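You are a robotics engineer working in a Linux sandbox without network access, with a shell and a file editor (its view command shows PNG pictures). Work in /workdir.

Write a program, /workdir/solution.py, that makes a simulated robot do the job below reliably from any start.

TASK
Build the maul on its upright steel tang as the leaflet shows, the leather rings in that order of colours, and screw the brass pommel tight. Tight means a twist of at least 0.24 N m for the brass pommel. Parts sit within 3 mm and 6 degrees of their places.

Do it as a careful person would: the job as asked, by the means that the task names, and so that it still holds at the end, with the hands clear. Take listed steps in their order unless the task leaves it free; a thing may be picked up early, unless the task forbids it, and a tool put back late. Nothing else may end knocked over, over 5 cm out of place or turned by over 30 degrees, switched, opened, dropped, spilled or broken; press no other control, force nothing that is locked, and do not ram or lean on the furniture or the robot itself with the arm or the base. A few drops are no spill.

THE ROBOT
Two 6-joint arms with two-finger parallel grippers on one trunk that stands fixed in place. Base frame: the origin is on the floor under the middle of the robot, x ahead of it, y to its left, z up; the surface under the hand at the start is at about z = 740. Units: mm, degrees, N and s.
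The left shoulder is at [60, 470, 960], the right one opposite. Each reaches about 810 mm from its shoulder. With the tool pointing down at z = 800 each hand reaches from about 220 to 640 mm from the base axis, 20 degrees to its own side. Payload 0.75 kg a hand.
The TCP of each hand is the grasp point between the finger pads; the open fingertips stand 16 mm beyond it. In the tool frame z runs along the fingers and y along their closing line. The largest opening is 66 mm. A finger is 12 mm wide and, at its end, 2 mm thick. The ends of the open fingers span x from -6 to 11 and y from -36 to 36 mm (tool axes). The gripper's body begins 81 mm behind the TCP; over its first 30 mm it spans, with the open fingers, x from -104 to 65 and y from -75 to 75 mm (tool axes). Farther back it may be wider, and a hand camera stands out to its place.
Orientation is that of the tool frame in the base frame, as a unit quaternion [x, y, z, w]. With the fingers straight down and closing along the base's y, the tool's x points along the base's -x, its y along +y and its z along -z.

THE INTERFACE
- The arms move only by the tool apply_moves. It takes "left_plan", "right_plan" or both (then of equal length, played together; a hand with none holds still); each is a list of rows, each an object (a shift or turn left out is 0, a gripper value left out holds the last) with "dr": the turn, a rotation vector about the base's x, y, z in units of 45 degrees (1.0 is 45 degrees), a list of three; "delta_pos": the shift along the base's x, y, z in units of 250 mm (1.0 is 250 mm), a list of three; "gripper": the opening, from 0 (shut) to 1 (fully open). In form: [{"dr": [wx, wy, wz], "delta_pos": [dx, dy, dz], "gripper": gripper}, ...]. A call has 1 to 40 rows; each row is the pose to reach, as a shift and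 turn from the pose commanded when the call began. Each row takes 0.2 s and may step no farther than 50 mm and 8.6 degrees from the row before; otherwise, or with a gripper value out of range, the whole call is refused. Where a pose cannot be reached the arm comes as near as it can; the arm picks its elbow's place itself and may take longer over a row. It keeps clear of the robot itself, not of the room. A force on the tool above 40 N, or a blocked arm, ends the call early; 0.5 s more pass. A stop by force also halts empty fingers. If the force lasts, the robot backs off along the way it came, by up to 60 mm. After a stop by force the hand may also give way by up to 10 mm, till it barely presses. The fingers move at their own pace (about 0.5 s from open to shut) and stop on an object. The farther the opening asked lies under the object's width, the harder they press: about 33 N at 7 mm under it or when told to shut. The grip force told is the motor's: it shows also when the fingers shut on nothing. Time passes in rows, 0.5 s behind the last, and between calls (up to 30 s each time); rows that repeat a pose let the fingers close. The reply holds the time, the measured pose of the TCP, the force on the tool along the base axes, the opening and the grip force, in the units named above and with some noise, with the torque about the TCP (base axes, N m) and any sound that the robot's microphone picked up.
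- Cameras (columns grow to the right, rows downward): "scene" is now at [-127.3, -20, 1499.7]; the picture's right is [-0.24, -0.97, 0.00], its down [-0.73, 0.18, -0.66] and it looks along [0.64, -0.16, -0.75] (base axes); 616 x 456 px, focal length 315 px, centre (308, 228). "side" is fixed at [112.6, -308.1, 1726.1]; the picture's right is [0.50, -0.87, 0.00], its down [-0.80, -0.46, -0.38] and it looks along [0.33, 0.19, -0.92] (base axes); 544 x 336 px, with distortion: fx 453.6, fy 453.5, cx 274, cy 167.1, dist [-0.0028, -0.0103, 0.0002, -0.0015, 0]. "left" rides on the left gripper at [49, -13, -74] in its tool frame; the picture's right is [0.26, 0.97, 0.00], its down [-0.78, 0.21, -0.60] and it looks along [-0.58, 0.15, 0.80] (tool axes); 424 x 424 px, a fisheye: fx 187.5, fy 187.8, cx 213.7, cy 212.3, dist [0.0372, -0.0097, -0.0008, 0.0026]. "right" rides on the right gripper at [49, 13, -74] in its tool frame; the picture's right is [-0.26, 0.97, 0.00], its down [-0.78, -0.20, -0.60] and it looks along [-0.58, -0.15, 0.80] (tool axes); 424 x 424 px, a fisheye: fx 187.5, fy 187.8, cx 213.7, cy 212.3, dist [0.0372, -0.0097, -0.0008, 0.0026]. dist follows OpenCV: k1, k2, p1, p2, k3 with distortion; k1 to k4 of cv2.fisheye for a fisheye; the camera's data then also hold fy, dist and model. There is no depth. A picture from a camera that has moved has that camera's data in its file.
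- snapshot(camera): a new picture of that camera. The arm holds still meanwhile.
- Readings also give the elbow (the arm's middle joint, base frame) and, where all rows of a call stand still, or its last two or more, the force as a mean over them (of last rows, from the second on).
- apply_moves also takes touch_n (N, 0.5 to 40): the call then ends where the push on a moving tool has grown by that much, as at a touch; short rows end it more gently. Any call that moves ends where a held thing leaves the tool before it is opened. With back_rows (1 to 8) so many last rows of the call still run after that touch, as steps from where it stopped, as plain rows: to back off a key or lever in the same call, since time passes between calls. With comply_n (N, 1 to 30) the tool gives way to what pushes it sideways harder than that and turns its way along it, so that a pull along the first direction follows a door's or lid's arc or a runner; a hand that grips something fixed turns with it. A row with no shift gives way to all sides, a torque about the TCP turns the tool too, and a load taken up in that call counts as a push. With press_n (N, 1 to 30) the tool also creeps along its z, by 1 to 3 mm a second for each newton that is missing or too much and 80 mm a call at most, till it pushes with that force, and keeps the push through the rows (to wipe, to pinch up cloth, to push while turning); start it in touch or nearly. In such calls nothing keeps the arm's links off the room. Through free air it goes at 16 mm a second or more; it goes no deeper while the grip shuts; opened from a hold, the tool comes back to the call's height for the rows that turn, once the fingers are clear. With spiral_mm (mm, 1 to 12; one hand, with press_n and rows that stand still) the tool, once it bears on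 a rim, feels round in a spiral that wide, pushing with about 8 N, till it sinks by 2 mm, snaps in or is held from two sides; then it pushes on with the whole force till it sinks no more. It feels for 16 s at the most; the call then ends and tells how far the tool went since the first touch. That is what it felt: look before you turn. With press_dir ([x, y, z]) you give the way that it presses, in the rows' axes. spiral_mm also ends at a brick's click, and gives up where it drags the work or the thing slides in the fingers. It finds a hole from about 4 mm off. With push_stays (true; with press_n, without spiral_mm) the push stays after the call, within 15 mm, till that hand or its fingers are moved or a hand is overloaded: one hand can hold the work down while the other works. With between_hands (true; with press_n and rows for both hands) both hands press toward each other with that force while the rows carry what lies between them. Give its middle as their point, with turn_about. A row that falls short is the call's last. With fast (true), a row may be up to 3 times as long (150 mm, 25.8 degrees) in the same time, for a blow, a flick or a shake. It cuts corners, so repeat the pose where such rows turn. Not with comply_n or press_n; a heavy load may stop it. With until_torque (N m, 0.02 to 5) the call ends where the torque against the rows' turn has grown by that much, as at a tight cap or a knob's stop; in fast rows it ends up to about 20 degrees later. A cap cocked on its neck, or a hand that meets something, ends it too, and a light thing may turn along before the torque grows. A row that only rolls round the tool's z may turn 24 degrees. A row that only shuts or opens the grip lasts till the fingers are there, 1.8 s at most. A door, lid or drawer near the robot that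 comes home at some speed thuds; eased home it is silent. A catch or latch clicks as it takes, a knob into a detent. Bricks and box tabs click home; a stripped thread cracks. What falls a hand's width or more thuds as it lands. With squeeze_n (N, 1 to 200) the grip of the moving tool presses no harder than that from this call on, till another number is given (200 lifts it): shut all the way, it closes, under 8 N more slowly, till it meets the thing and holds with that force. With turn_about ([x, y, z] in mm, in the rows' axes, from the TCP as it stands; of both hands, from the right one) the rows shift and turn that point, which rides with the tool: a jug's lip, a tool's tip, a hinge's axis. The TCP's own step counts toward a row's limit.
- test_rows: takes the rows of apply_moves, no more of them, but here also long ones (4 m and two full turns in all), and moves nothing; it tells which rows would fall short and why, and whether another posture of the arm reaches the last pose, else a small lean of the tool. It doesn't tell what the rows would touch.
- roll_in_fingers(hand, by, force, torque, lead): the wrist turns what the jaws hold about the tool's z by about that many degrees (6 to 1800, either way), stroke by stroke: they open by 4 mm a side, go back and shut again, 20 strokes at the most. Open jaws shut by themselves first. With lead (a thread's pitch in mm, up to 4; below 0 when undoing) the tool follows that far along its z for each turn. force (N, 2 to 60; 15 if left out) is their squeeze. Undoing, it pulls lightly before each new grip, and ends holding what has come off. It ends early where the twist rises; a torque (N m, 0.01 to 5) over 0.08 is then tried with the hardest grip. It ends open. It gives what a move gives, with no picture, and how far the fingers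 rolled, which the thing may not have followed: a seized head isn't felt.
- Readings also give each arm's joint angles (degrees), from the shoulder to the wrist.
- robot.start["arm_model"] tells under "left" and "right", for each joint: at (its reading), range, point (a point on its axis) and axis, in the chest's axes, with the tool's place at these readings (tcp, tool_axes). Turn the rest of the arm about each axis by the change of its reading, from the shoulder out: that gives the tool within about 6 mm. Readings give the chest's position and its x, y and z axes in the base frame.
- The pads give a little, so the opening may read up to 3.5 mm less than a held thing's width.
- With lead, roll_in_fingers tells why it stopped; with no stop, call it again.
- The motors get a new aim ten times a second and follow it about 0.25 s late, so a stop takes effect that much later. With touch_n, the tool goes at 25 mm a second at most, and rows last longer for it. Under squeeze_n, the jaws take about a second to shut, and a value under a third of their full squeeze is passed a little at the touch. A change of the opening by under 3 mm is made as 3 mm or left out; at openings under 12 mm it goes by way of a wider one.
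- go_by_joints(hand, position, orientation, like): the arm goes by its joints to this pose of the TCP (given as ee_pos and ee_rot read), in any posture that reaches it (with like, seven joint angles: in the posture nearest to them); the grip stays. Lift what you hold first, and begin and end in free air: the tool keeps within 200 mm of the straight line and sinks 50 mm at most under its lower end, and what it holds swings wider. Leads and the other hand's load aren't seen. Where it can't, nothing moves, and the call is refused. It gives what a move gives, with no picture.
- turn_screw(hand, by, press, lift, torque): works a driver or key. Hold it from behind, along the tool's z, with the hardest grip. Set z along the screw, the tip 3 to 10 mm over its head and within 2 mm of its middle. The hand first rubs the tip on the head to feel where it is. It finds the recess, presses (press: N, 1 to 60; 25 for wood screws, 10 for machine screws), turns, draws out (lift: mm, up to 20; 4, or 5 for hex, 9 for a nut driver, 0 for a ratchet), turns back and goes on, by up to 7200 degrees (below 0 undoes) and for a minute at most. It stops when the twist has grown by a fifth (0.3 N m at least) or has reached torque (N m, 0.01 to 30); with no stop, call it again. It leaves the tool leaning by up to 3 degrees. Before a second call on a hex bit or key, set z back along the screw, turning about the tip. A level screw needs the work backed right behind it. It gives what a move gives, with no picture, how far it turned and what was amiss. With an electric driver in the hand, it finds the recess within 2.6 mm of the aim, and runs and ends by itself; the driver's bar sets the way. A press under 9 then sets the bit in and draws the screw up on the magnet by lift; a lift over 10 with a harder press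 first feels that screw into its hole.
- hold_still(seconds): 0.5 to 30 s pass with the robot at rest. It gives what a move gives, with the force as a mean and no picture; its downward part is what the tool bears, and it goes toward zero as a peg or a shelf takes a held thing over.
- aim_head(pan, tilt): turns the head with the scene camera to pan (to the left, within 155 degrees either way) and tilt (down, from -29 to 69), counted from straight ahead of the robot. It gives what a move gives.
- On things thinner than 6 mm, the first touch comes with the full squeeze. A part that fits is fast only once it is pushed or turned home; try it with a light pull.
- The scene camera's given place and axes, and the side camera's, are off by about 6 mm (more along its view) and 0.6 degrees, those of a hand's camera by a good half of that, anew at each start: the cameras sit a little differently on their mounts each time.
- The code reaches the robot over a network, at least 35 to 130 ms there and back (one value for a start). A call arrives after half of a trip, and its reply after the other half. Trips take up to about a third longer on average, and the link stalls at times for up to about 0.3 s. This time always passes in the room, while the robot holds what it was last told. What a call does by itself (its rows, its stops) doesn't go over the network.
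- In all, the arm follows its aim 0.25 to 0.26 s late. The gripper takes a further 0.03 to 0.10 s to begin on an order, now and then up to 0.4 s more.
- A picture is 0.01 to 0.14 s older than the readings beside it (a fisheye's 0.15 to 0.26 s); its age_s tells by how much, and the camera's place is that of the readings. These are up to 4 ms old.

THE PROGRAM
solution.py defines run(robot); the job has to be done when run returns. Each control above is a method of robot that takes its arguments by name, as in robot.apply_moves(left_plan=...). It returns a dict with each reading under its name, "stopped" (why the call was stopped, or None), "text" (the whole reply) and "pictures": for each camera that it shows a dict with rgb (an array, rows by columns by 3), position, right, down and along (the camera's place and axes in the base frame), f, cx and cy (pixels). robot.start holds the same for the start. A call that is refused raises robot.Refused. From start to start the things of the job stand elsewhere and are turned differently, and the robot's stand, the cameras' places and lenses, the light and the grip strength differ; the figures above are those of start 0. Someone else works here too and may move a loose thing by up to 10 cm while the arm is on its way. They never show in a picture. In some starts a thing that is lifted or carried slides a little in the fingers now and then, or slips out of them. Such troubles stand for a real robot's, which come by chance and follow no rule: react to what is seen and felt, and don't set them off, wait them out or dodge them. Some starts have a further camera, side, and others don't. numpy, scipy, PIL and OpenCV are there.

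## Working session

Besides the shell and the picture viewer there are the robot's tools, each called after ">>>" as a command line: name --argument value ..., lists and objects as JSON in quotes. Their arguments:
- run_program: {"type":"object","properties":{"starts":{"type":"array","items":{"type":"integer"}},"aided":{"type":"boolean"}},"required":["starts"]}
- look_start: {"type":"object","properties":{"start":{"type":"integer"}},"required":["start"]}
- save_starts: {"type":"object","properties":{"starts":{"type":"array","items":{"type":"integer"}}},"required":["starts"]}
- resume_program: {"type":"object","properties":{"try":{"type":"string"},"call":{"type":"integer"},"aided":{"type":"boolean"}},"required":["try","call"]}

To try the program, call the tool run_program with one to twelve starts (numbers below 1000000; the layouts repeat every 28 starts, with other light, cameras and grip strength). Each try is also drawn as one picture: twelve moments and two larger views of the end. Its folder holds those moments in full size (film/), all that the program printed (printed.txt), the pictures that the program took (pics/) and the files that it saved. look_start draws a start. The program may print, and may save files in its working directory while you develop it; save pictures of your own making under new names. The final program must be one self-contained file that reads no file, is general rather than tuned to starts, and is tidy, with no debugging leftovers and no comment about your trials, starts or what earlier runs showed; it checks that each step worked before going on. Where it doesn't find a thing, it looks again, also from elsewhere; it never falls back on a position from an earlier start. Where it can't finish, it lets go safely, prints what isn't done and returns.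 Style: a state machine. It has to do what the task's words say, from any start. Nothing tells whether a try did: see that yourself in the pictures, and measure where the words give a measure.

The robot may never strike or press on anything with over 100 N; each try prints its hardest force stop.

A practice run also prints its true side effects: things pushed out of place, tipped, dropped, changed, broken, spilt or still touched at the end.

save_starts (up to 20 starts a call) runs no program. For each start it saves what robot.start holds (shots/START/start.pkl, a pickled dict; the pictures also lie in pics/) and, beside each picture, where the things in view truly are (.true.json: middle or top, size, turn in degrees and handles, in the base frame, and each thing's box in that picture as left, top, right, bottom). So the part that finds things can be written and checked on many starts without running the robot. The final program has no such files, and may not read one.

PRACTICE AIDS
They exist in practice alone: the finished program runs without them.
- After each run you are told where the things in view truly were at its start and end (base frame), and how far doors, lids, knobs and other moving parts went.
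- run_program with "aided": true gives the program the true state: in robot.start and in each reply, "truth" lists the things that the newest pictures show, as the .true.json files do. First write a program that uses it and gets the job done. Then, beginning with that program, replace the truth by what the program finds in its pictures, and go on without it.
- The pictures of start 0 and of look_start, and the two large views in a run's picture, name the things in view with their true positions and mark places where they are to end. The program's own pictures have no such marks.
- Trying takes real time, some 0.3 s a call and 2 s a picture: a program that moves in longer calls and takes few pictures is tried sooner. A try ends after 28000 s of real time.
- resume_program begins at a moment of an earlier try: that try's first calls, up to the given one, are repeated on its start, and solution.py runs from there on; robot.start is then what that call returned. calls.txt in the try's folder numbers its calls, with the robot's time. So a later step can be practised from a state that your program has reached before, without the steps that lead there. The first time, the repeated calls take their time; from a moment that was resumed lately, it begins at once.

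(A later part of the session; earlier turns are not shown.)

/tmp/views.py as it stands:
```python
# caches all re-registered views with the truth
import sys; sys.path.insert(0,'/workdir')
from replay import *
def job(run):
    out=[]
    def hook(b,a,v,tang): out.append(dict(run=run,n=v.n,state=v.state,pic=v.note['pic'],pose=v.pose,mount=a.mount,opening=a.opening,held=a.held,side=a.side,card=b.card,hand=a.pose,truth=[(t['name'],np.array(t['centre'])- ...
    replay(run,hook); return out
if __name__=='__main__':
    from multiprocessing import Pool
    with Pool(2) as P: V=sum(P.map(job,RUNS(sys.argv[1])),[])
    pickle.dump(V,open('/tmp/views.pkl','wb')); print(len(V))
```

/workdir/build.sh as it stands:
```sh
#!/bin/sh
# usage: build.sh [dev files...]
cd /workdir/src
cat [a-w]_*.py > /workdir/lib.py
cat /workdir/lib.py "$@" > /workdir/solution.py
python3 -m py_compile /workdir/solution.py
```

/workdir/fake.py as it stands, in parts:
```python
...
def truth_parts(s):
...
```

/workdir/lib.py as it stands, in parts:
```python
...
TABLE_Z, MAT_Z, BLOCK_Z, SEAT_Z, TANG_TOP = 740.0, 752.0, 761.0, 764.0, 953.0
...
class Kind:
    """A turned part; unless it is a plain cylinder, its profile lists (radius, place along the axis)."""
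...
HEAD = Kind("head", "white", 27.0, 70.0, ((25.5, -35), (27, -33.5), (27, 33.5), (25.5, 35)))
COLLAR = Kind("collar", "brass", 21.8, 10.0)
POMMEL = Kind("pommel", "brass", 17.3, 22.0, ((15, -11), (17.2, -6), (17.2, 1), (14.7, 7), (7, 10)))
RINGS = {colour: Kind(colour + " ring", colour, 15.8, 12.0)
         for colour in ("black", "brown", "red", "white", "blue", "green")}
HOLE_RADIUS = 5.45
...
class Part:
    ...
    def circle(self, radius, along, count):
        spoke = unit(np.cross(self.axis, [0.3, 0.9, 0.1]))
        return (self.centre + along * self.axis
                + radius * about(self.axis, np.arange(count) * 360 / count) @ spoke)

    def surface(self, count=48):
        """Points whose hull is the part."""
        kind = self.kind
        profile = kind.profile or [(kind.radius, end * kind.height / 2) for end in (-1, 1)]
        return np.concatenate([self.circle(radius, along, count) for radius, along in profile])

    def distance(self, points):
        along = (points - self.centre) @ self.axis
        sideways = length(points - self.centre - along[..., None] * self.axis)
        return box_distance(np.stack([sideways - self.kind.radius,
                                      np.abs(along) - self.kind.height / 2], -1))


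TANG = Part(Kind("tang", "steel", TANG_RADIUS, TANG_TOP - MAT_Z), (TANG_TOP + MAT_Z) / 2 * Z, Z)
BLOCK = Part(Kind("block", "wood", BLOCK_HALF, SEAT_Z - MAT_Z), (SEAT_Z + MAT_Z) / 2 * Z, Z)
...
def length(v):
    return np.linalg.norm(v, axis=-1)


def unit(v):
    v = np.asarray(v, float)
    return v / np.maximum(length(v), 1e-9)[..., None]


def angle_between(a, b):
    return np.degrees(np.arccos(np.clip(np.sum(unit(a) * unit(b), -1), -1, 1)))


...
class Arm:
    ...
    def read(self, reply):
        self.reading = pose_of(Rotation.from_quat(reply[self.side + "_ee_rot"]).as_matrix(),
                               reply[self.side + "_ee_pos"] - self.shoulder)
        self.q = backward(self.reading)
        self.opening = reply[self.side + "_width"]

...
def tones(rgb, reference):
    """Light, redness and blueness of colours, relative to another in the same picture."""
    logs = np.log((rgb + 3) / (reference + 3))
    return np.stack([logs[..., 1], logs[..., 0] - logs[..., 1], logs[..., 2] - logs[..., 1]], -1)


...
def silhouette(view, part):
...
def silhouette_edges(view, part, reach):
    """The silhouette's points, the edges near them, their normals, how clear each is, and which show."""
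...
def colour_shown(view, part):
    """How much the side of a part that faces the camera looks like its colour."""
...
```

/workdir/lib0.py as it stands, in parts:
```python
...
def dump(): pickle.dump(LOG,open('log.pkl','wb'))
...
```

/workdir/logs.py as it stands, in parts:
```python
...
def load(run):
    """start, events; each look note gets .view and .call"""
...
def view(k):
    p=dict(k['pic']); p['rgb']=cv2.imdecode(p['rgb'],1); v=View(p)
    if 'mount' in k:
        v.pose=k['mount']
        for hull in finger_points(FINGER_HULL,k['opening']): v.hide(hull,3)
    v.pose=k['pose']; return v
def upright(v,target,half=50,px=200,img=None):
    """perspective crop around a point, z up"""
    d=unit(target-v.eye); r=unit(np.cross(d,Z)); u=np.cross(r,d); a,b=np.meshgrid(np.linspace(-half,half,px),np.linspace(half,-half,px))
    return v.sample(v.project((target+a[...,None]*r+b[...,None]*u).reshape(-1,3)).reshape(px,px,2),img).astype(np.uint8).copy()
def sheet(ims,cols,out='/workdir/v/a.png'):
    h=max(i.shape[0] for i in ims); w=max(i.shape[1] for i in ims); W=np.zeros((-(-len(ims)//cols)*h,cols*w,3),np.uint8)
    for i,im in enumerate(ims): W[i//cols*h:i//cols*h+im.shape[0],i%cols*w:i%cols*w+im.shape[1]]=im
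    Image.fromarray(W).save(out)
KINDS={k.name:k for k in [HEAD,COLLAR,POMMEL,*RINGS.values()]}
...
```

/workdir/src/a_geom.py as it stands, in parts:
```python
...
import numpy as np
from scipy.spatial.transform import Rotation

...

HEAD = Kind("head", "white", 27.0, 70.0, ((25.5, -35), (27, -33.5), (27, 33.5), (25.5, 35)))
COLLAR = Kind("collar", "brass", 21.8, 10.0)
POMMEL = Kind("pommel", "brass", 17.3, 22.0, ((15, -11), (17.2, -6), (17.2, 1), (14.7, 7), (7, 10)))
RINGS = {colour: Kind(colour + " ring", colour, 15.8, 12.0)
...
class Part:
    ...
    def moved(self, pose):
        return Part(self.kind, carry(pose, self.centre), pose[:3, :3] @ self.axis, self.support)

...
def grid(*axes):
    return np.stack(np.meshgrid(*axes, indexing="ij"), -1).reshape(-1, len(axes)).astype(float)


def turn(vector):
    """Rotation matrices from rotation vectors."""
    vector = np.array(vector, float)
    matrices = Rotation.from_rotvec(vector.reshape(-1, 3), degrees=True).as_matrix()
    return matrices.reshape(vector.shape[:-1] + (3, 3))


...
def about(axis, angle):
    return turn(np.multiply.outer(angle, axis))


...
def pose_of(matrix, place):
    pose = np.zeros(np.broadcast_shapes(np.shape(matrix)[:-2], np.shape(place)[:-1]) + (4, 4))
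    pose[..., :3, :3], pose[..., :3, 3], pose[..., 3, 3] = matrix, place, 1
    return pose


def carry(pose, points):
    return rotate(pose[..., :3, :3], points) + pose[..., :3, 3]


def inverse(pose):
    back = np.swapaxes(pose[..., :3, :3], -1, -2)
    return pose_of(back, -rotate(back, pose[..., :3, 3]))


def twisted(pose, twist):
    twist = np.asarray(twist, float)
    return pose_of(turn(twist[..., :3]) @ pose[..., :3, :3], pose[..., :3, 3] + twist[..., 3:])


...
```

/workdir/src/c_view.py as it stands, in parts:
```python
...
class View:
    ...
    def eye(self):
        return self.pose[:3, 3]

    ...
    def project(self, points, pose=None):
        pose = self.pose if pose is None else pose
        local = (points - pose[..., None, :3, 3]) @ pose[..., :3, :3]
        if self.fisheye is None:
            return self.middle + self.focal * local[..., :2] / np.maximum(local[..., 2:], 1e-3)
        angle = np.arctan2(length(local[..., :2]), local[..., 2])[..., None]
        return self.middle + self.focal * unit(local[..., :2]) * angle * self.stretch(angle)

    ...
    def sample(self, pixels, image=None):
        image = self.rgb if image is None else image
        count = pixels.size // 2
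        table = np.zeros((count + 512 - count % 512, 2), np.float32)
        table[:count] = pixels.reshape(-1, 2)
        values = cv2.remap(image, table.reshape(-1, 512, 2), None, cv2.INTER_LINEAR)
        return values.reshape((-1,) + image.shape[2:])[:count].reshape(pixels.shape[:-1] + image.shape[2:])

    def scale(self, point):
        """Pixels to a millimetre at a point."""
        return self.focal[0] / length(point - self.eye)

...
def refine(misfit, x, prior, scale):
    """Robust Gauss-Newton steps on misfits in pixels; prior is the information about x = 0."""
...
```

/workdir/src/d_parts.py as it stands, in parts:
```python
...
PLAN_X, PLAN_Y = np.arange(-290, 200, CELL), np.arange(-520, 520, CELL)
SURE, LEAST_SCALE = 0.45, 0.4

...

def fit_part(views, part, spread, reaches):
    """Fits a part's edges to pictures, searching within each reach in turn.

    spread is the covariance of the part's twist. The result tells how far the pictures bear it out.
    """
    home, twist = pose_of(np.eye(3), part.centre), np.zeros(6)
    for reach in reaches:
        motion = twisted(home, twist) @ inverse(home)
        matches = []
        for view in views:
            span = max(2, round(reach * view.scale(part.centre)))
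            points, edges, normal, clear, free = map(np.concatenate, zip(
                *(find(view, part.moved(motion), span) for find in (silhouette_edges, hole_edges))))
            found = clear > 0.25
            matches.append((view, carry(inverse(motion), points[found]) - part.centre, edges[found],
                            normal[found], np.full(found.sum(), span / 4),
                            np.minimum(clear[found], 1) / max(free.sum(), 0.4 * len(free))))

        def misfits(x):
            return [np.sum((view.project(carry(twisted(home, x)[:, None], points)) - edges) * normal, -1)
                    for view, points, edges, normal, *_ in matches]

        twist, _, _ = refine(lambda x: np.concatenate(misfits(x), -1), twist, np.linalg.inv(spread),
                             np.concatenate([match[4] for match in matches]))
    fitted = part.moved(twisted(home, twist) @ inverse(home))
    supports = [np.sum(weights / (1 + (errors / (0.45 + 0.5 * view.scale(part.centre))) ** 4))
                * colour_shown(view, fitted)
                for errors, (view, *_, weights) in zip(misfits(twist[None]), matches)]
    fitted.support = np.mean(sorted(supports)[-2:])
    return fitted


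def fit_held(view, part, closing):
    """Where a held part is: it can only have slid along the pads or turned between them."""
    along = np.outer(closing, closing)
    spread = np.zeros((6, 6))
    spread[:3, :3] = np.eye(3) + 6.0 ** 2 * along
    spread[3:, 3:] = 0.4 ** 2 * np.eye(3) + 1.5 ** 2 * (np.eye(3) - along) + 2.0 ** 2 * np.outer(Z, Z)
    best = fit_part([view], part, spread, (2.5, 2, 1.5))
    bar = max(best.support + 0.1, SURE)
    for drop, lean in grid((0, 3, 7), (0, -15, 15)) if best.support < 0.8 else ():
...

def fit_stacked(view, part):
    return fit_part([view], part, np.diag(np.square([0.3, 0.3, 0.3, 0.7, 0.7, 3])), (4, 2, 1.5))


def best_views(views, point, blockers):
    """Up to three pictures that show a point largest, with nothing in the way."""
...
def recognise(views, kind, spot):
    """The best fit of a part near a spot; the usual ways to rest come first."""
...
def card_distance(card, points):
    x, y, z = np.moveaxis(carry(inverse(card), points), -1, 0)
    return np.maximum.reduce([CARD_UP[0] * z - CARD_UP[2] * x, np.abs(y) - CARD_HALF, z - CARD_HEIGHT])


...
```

View /workdir/v/a.png

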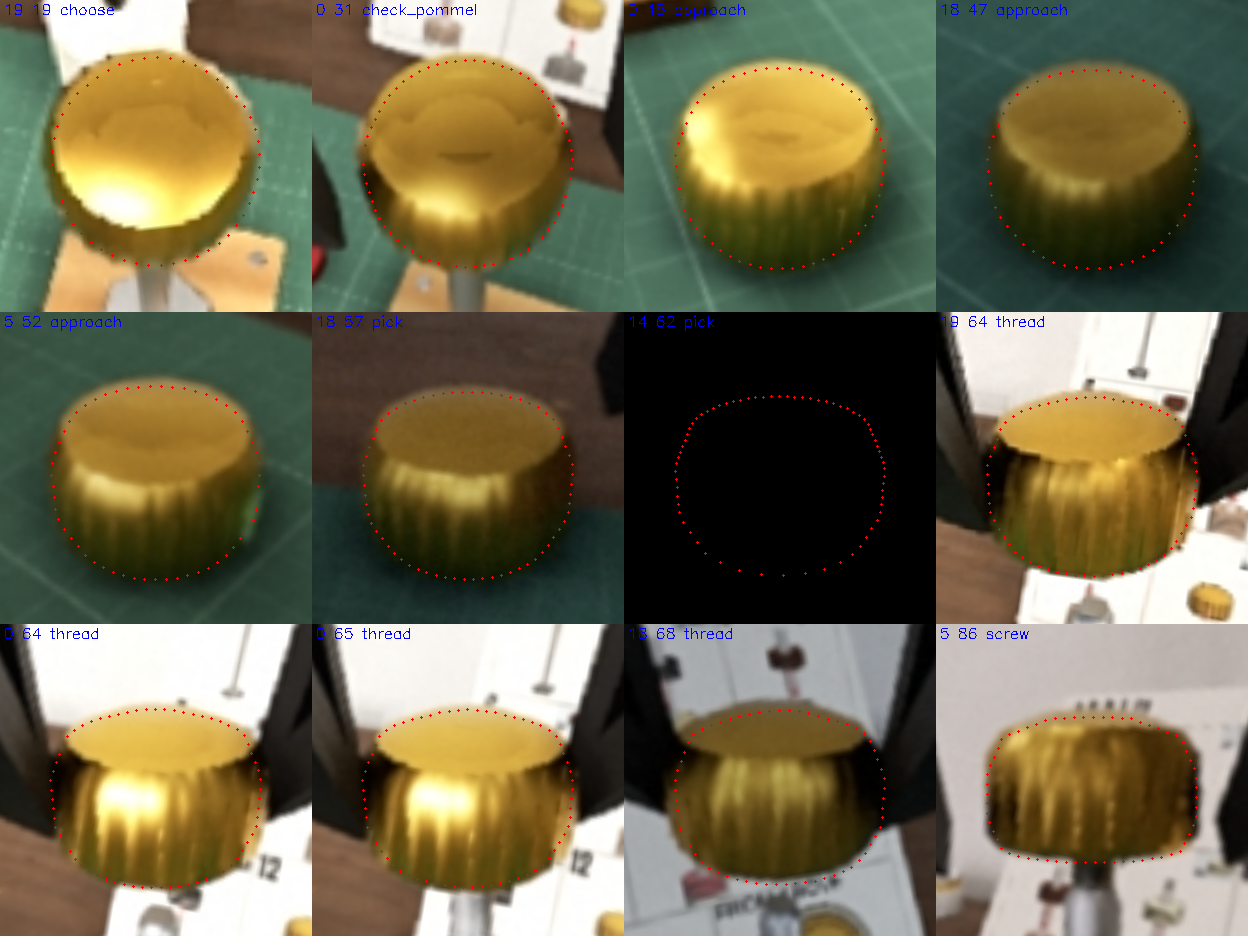

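```bash
cd /workdir; export OMP_NUM_THREADS=1 OPENBLAS_NUM_THREADS=1; cat > /tmp/a.py <<'E'
import sys; sys.path.insert(0,'/workdir')
from logs import *
from scipy.optimize import least_squares
V=pickle.load(open('/tmp/views.pkl','rb'))
def colour_of(v,c):
    return max(RINGS.values(),key=lambda k:colour_shown(v,Part(k,c,Z)))
def calib(name,base,make,x0,maxd,N=60):
    C=[]
    for k in V:
        for nm,c,tilt,yaw in k['truth']:
            if name in nm and tilt<1 and length(c-k['pose'][:3,3])<maxd and angle_between(c-k['pose'][:3,3],k['pose'][:3,2])<40 and (length(c[:2])>20 or c[2]>950): C.append((k,c))
    C=C[::max(1,len(C)//N)]; D=[]
    for k,c in C:
        v=view(k); kind=base or colour_of(v,c); D.append((v,c,kind))
    x=np.array(x0,float)
    for it in range(3):
        M=[]
        for v,c,kind in D:
            K=Kind(kind.name,kind.colour,kind.radius,kind.height,make(x)); p=Part(K,c,Z)
            pts,e,nrm,clear,free=silhouette_edges(v,p,3); f=clear>.6
            if f.sum()>8: M.append((v,c,e[f],nrm[f],kind))
        def res(x):
            out=[]
            for v,c,e,nrm,kind in M:
                px=v.project(Part(Kind('','',kind.radius,kind.height,make(x)),c,Z).surface(72)); r=((px@nrm.T).max(0)-np.sum(e*nrm,1))/v.scale(c)
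                s=np.linalg.solve(nrm.T@nrm+np.eye(2)*1.0,nrm.T@r); out.append(np.r_[r-nrm@s,s])
            return np.concatenate(out+[.3*(x-x0)])
        R=least_squares(res,x,loss='soft_l1',f_scale=.25,diff_step=.003); x=R.x
    print(name,len(M),x.round(2).tolist(),'mad',np.median(abs(R.fun)).round(3))
calib('pommel',POMMEL,lambda x:((x[0],-11),(x[1],-6),(x[2],-1),(x[3],3),(x[4],x[5]),(7,x[6])),[15,17.2,17.3,17,15,8,10.5],140)
calib('leather',None,lambda x:((x[0]-x[2],-x[1]),(x[0],x[2]-x[1]),(x[0],x[1]-x[2]),(x[0]-x[2],x[1])),[15.8,6,.5],125)
calib('collar',COLLAR,lambda x:((x[0]-x[2],-x[1]),(x[0],x[2]-x[1]),(x[0],x[1]-x[2]),(x[0]-x[2],x[1])),[21.8,5,.5],140)
calib('head',HEAD,lambda x:((x[0]-x[2],-x[1]),(x[0],x[2]-x[1]),(x[0],x[1]-x[2]),(x[0]-x[2],x[1])),[27,35,1.5],170)
E
time python3 /tmp/a.py
```

```text
pommel 35 [16.12, 17.5, 17.6, 17.27, 15.39, 7.5, 8.74] mad 0.185
leather 78 [15.79, 5.94, 0.13] mad 0.127
collar 19 [21.39, 4.98, 0.0] mad 0.157
head 15 [27.27, 35.31, 2.71] mad 0.21
real	0m8.386s
user	0m7.411s
sys	0m0.445s
```

```bash
cd /workdir; export OMP_NUM_THREADS=1 OPENBLAS_NUM_THREADS=1; python3 - <<'E'
s=open('src/a_geom.py').read()
s=s.replace("((25.5, -35), (27, -33.5), (27, 33.5), (25.5, 35))","((25, -35), (27.2, -32.8), (27.2, 32.8), (25, 35))").replace('"brass", 21.8, 10.0','"brass", 21.5, 10.0').replace("17.3, 22.0, ((15, -11), (17.2, -6), (17.2, 1), (14.7, 7), (7, 10))","17.5, 22.0, ((16.1, -11), (17.5, -6), (17.5, 2), (15.4, 7.5), (7, 10))")
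open('src/a_geom.py','w').write(s)
s=open('src/d_parts.py').read()
old=s[s.index("def fit_part("):s.index("def fit_stacked(")]
new='''def fit_part(views, part, spread, reaches):
    """Fits a part's edges to pictures, searching within each reach in turn.

    spread is the covariance of the part's twist; one more unknown is how much blur swells the outline.
    The result tells how far the pictures bear it out.
    """
    home, unknowns = pose_of(np.eye(3), part.centre), np.zeros(7)
    prior = np.linalg.inv(block_diag(spread, SWELL ** 2))
    for reach in reaches:
        motion = twisted(home, unknowns[:6]) @ inverse(home)
        matches = []
        for view in views:
            span = max(2, round(reach * view.scale(part.centre)))
            points, edges, normal, clear, free = map(np.concatenate, zip(
                *(find(view, part.moved(motion), span) for find in (silhouette_edges, hole_edges))))
            found = clear > 0.25
            matches.append((view, carry(inverse(motion), points[found]) - part.centre, edges[found],
                            normal[found], np.full(found.sum(), span / 4),
                            np.minimum(clear[found], 1) / max(free.sum(), 0.4 * len(free))))

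        def misfits(x):
            poses = twisted(home, x[:, :6])[:, None]
            return [np.sum((view.project(carry(poses, points)) - edges) * normal, -1) + x[:, 6:]
                    for view, points, edges, normal, *_ in matches]

        unknowns, _, _ = refine(lambda x: np.concatenate(misfits(x), -1), unknowns, prior,
                                np.concatenate([match[4] for match in matches]))
    fitted = part.moved(twisted(home, unknowns[:6]) @ inverse(home))
    supports = [np.sum(weights / (1 + (errors / (0.45 + 0.5 * view.scale(part.centre))) ** 4))
                * colour_shown(view, fitted)
                for errors, (view, *_, weights) in zip(misfits(unknowns[None]), matches)]
    fitted.support = np.mean(sorted(supports)[-2:])
    return fitted


def fit_held(view, part, closing):
    """Where a held part is: it can only have slid along the pads, mostly down, or turned between them."""
    along = np.outer(closing, closing)
    spread = block_diag(np.eye(3) + 6.0 ** 2 * along,
                        0.4 ** 2 * np.eye(3) + PADS ** 2 * (np.eye(3) - along) + 2.5 ** 2 * np.outer(Z, Z))
    best = fit_part([view], part, spread, (2.5, 2, 1.5))
    bar = max(best.support + 0.1, SURE)
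    for drop, lean in grid((0, 3, 7), (0, -15, 15)) if best.support < 0.8 else ():
        start = Part(part.kind, part.centre - drop * Z, about(closing, lean) @ part.axis)
        fitted = fit_part([view], start, spread, (4, 2, 1.5))
        if fitted.support > bar:
            best, bar = fitted, fitted.support
    return best if best.support > 0.3 else part


'''
s=s.replace(old,new).replace("SURE, LEAST_SCALE = 0.45, 0.4","SURE, LEAST_SCALE, SWELL, PADS = 0.45, 0.4, 0.25, 0.6")
open('src/d_parts.py','w').write(s)
s=open('src/a_geom.py').read()
s=s.replace("from scipy.spatial","from scipy.linalg import block_diag\nfrom scipy.spatial")
open('src/a_geom.py','w').write(s)
E
sh build.sh dev.py;  python3 replay.py '013_*' SWELL=0.25,PADS=0.6 SWELL=0.25,PADS=1.2 SWELL=0.01,PADS=0.6 | grep -v 013_; python3 /tmp/views.py '013_*'
```

```text
SWELL=0.25,PADS=0.6
  ring   n 37 mean [0.58, 0.27, 0.0] sd [0.6, 0.44, 0.74] max [2.4 1.1 2.2]
  head   n  6 mean [-0.41, 0.5, 0.09] sd [0.75, 0.39, 0.32] max [1.4 1.  0.7]
  collar n  7 mean [0.19, 0.45, -0.25] sd [0.59, 0.37, 0.82] max [0.9 1.  2.2]
  pommel n  7 mean [-1.35, 0.55, 0.98] sd [0.33, 0.33, 0.64] max [1.8 1.1 2.3]
SWELL=0.25,PADS=1.2
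  ring   n 37 mean [0.67, 0.27, -0.03] sd [0.66, 0.44, 0.74] max [2.9 1.1 2.3]
  head   n  6 mean [-0.42, 0.5, 0.09] sd [0.78, 0.39, 0.32] max [1.4 1.  0.7]
  collar n  7 mean [0.29, 0.46, -0.22] sd [0.42, 0.38, 0.86] max [0.7 0.9 2.3]
  pommel n  7 mean [-1.06, 0.55, 0.83] sd [0.35, 0.31, 0.72] max [1.8 1.1 2.2]
SWELL=0.01,PADS=0.6
  ring   n 37 mean [0.52, 0.26, 0.11] sd [0.59, 0.44, 0.78] max [2.8 1.1 2.4]
  head   n  6 mean [-0.21, 0.49, 0.07] sd [0.73, 0.39, 0.31] max [1.2 1.  0.6]
  collar n  7 mean [0.09, 0.5, -0.27] sd [0.76, 0.42, 0.87] max [1.5 1.1 2.3]
  pommel n  7 mean [-1.05, 0.54, 0.91] sd [0.36, 0.32, 0.68] max [1.7 1.1 2.3]
629
```

```bash
cd /workdir; export OMP_NUM_THREADS=1 OPENBLAS_NUM_THREADS=1; sed -i 's/0.45, 0.4, 0.25, 0.6/0.45, 0.4, 0.25, 0.8/' src/d_parts.py; sh build.sh dev.py; cat > /tmp/ph.py <<'E'
import sys; sys.path.insert(0,'/workdir')
from logs import *
import fake,lib
V=pickle.load(open('/tmp/views.pkl','rb'))
def world(k):
    """true parts at a view: listed ones at their listed places, the rest where they began"""
    n=int(k['run'].split('start')[1]); return fake.truth_parts(n)[1]
W={}
def job(i):
    k=V[i]; v=view(k); start=W.setdefault(k['run'],None) or W.__setitem__(k['run'],world(k)) or W[k['run']]
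    T=[(nm,c,t) for nm,c,t,y in k['truth'] if 'ring' in nm or 'brass' in nm or 'head' in nm]+[('spare ring',p.centre,0) for p in start if p.kind.colour in('blue','green')]
    fixed=[TANG,BLOCK]+[Part(HEAD if 'head' in nm else COLLAR,c,Z) for nm,c,t in T if length(c[:2])<8]
    out=[]
    for f in (spot_head,spot_small_parts):
        for _,spot,kind in sorted(f([v],fixed),key=lambda x:-x[0])[:45]:
            spot=spot+(MAT_Z+kind.height/2)*Z; sh=best_views([v],spot,fixed)
            if sh and card_distance(k['card'],spot)>0 and all(p.distance(spot)>8 for p in fixed):
                p=recognise(sh,kind,spot); nm,c,t=min(T,key=lambda t:length(t[1]-p.centre)); d=length(c-p.centre); s0=min(start,key=lambda q:length(q.centre-c))
                right=kind.name.split()[-1] in nm and (length(s0.centre-c)>5 or s0.kind is kind)
                label='real' if d<6 and right else 'wrong' if d<14 else 'none' if d>25 and min(length(q.centre-p.centre) for q in start)>25 else 'near'
                if p.support>.3 and card_distance(k['card'],p.surface()).min()>-3: out.append((i,label,kind.name,p.centre,p.axis,p.support,v.scale(p.centre),d))
    return out
if __name__=='__main__':
    from multiprocessing import Pool
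    I=[i for i,k in enumerate(V) if not k['held'] and k['state'] in('calibrate','approach','search','pick','recover') and not(k['run'][-6:] in('start2','tart13','tart19') and k['n']>70)]
    with Pool(2) as P: F=sum(P.map(job,I,4),[])
    pickle.dump(F,open('/tmp/fits.pkl','wb'))
    for kn in KINDS:
        print(kn.ljust(11),*['%s %s'%(l,np.histogram([f[5] for f in F if f[2]==kn and f[1]==l],[.3,.45,.55,.65,.75,2])[0]) for l in('real','none','wrong')])
E
time python3 /tmp/ph.py
```

```text
head        real [ 0  2  4 23 66] none [66  6  1  0  0] wrong [0 0 0 0 0]
collar      real [ 1  1  2 22 53] none [9 0 1 1 0] wrong [44 42  5  1  1]
pommel      real [ 0  1 11 31 57] none [7 0 1 0 0] wrong [ 7 17 30 16  2]
black ring  real [  1   3   2   1 163] none [178  15   2   2   0] wrong [1 1 1 0 0]
brown ring  real [  3   2   4   5 271] none [394 117  44  20   2] wrong [3 2 0 2 2]
red ring    real [ 0  0  1  4 92] none [2 0 0 0 0] wrong [0 0 1 0 0]
white ring  real [  0   0   1   8 191] none [601  71  30  20   1] wrong [6 5 1 4 6]
blue ring   real [  0   0   1   2 116] none [0 0 0 0 0] wrong [0 0 0 0 0]
green ring  real [ 2  1  6 21 61] none [0 0 0 0 0] wrong [0 0 0 0 0]
real	2m5.001s
user	4m0.714s
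sys	0m3.455s
```

```bash
cd /workdir; cat > /tmp/a.py <<'E'
import sys; sys.path.insert(0,'/workdir')
from logs import *
V=pickle.load(open('/tmp/views.pkl','rb')); F=pickle.load(open('/tmp/fits.pkl','rb'))
def tile(f):
    i,l,kn,c,ax,s,sc,d=f; v=view(V[i]); im=upright(v,c,32,128); im=(255*(im/255.)**.75).astype(np.uint8); dd=unit(c-v.eye); r=unit(np.cross(dd,Z)); u=np.cross(r,dd)
    for q in silhouette(v,Part(KINDS[kn],c,ax)).points[::2]:
        w=q-v.eye; w=w/(w@dd)*length(c-v.eye); im[int(np.clip(64-2*w@u,0,127)),int(np.clip(64+2*w@r,0,127))]=(255,0,0)
    cv2.putText(im,'%s %.2f %.1f'%(kn[:3],s,sc),(1,11),0,.42,(255,255,0)); cv2.putText(im,'%s %d,%d'%(l[0],*c[:2]),(1,124),0,.4,(0,255,255)); return im
if __name__=='__main__':
    A=sorted([f for f in F if f[1]=='none' and f[5]>.62],key=lambda f:-f[5])[:40]
    B=sorted([f for f in F if f[1]=='wrong' and f[5]>.62 and 'ring' in f[2]],key=lambda f:-f[5])[:10]
    C=sorted([f for f in F if f[1]=='real' and 'ring' in f[2] and 'green' not in f[2]],key=lambda f:f[5])[:30]
    sheet([tile(f) for f in A+B+C],10)
E
python3 /tmp/a.py
```

```text
(no output)
```

View /workdir/v/a.png

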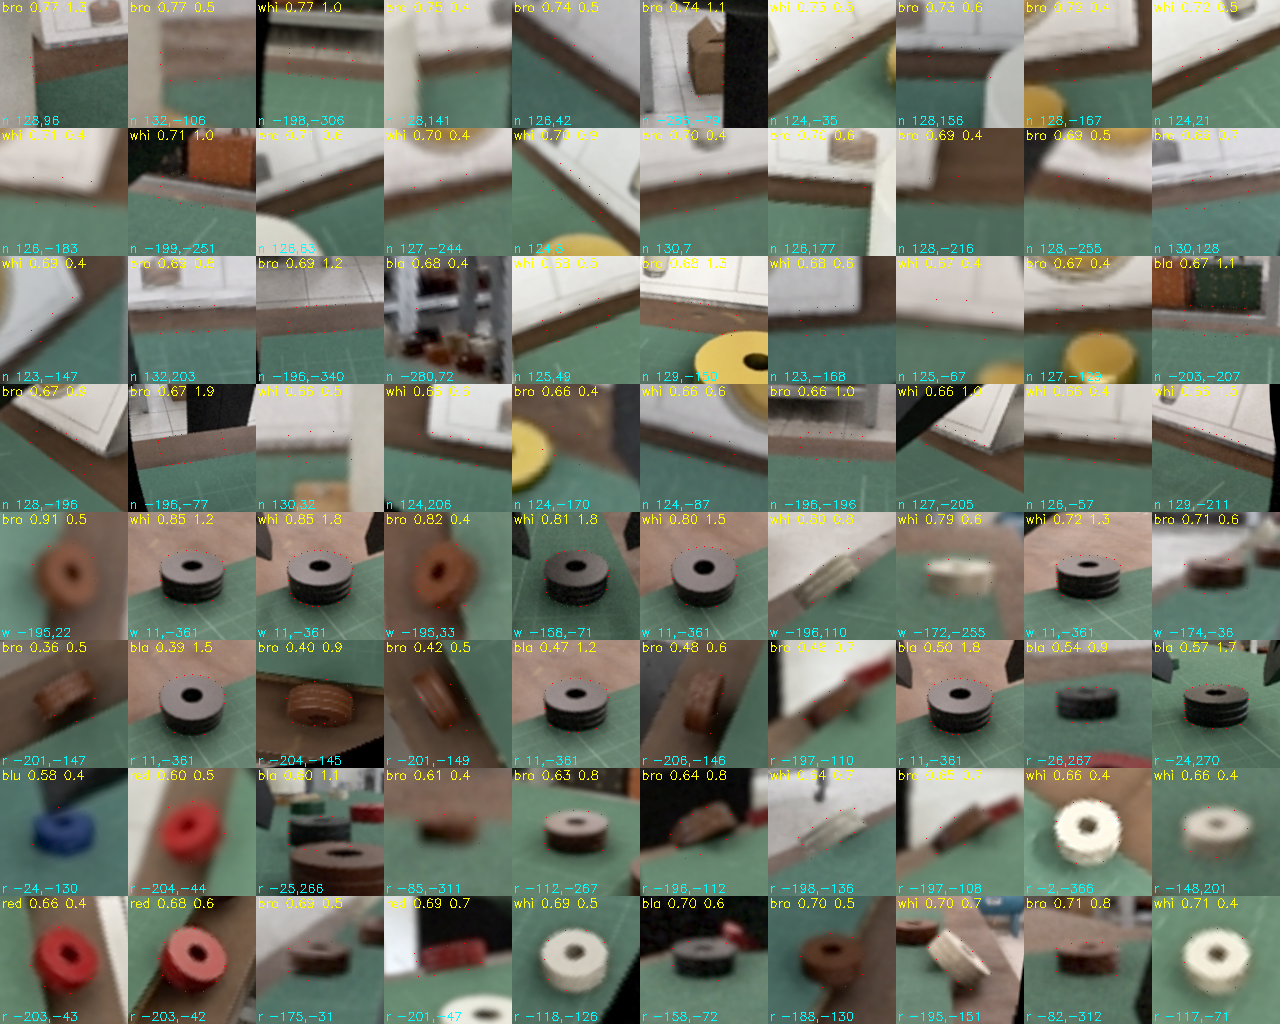

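```bash
cd /workdir; export OMP_NUM_THREADS=1 OPENBLAS_NUM_THREADS=1; cat > /tmp/b.py <<'E'
import sys; sys.path.insert(0,'/workdir')
from logs import *
V=pickle.load(open('/tmp/views.pkl','rb')); F=pickle.load(open('/tmp/fits.pkl','rb'))
def feats(v,p):
    kind=p.kind; toward=unit(v.eye-p.centre); facing=toward@p.axis; along=np.sign(facing)*kind.height/2
    face=v.sample(v.project(p.circle(.68*kind.radius,along,12))); mid=v.sample(v.project(p.circle(1.5,along,4))).mean(0)
    d=length(tones(face+5,mid+5)); wall=p.circle(kind.radius,0,36); side=unit(toward-facing*p.axis); wall=wall[unit(wall-p.centre)@side>.5]
    return abs(facing),np.sort(d)[1],np.median(tones(v.sample(v.project(wall)),v.mat_colour),0),np.median(tones(face,v.mat_colour),0)
out=[]; last=None
for f in F:
    i,l,kn,c,ax,s,sc,d=f
    if s<.4 and l!='real': continue
    if i!=last: v=view(V[i]); last=i
    out.append((f,*feats(v,Part(KINDS[kn],c,ax))))
pickle.dump(out,open('/tmp/feats.pkl','wb'))
for kn in KINDS:
    for l in('real','none'):
        A=np.array([(o[1]*o[0][6]*HOLE_RADIUS,o[2],o[0][5]) for o in out if o[0][2]==kn and o[0][1]==l and o[0][5]>.45])
        if len(A): B=A[A[:,0]>1.2]; print(kn.ljust(11),l,len(A),len(B),np.histogram(B[:,1],[0,.05,.1,.15,.2,.3,.5,9])[0])
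import matplotlib
E
python3 /tmp/b.py 2>&1 | grep -v -i 'matplotlib\|Traceback\|File'; cat > /tmp/c.py <<'E'
import sys; sys.path.insert(0,'/workdir')
from logs import *
out=pickle.load(open('/tmp/feats.pkl','rb')); np.set_printoptions(precision=2)
for kn in KINDS:
    O=[o for o in out if o[0][2]==kn and o[0][1]=='real']; W=np.array([o[3] for o in O if np.sqrt(1-o[1]**2)*o[0][6]*KINDS[kn].height>3.5]); Fc=np.array([o[4] for o in O if o[1]>.35])
    print(kn.ljust(11),'wall',len(W),*np.percentile(W,[2,50,98],axis=0).T,' face',*np.percentile(Fc,[2,50,98],axis=0).T)
E
python3 /tmp/c.py
```

```text
head        real 95 79 [ 6  0  0  1  5  9 58]
head        none 7 2 [1 0 1 0 0 0 0]
collar      real 78 68 [ 0  0  0  0  0  2 66]
collar      none 2 1 [1 0 0 0 0 0 0]
pommel      real 100 78 [24 39  9  5  1  0  0]
pommel      none 1 0 [0 0 0 0 0 0 0]
black ring  real 169 160 [  0   0   0   0   1   1 158]
black ring  none 19 2 [0 0 1 1 0 0 0]
brown ring  real 282 258 [  0   0   1   0   0   0 257]
brown ring  none 183 18 [13  4  0  0  0  1  0]
red ring    real 97 91 [ 0  1  0  0  0  0 90]
white ring  real 200 186 [  0   0   0   0   0   3 183]
white ring  none 122 5 [4 0 0 0 1 0 0]
blue ring   real 119 96 [ 0  0  0  0  0  0 96]
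green ring  real 89 80 [ 0  0  0  0  0  0 80]
head        wall 95 [-3.08  0.65  0.83] [0.35 0.4  0.43] [0.05 0.12 0.2 ]  face [-0.28  0.73  0.87] [0.36 0.4  0.45] [0.08 0.13 0.18]
collar      wall 46 [-3.16 -0.79 -0.3 ] [0.24 0.48 0.6 ] [-2.04 -1.3   0.11]  face [-0.03  0.32  1.04] [0.4  0.62 0.72] [-0.85 -0.71 -0.03]
pommel      wall 100 [-0.88 -0.52  0.5 ] [0.33 0.5  0.64] [-1.62 -1.22 -0.59]  face [-0.01  0.25  0.51] [0.42 0.59 0.72] [-0.71 -0.48 -0.06]
black ring  wall 102 [-2.66 -2.13 -1.51] [-0.24  0.21  0.4 ] [-0.24  0.03  0.19]  face [-2.12 -1.03 -0.23] [0.38 0.43 0.56] [0.   0.13 0.18]
brown ring  wall 180 [-2.56 -1.77 -0.83] [0.68 1.01 1.24] [-0.62 -0.33 -0.05]  face [-1.12 -0.6  -0.09] [0.66 0.87 1.07] [-0.47 -0.16  0.09]
red ring    wall 58 [-2.68 -2.26 -1.12] [1.5  2.11 2.53] [-0.02  0.1   0.29]  face [-1.78 -0.86 -0.14] [0.99 1.65 2.33] [0.1  0.18 0.25]
white ring  wall 136 [-0.42  0.2   0.57] [0.39 0.45 0.49] [-0.03  0.02  0.07]  face [0.49 0.69 0.83] [0.35 0.42 0.48] [0.05 0.1  0.16]
blue ring   wall 92 [-2.16 -1.38 -0.98] [-0.53 -0.22  0.01] [0.53 0.8  0.97]  face [-0.65 -0.52  0.06] [0.03 0.1  0.27] [0.49 0.64 0.73]
green ring  wall 67 [-1.39 -0.9  -0.61] [-0.73 -0.45 -0.22] [-0.39 -0.26 -0.17]  face [-0.37 -0.18 -0.02] [-0.18 -0.1  -0.01] [-0.19 -0.14 -0.09]
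```

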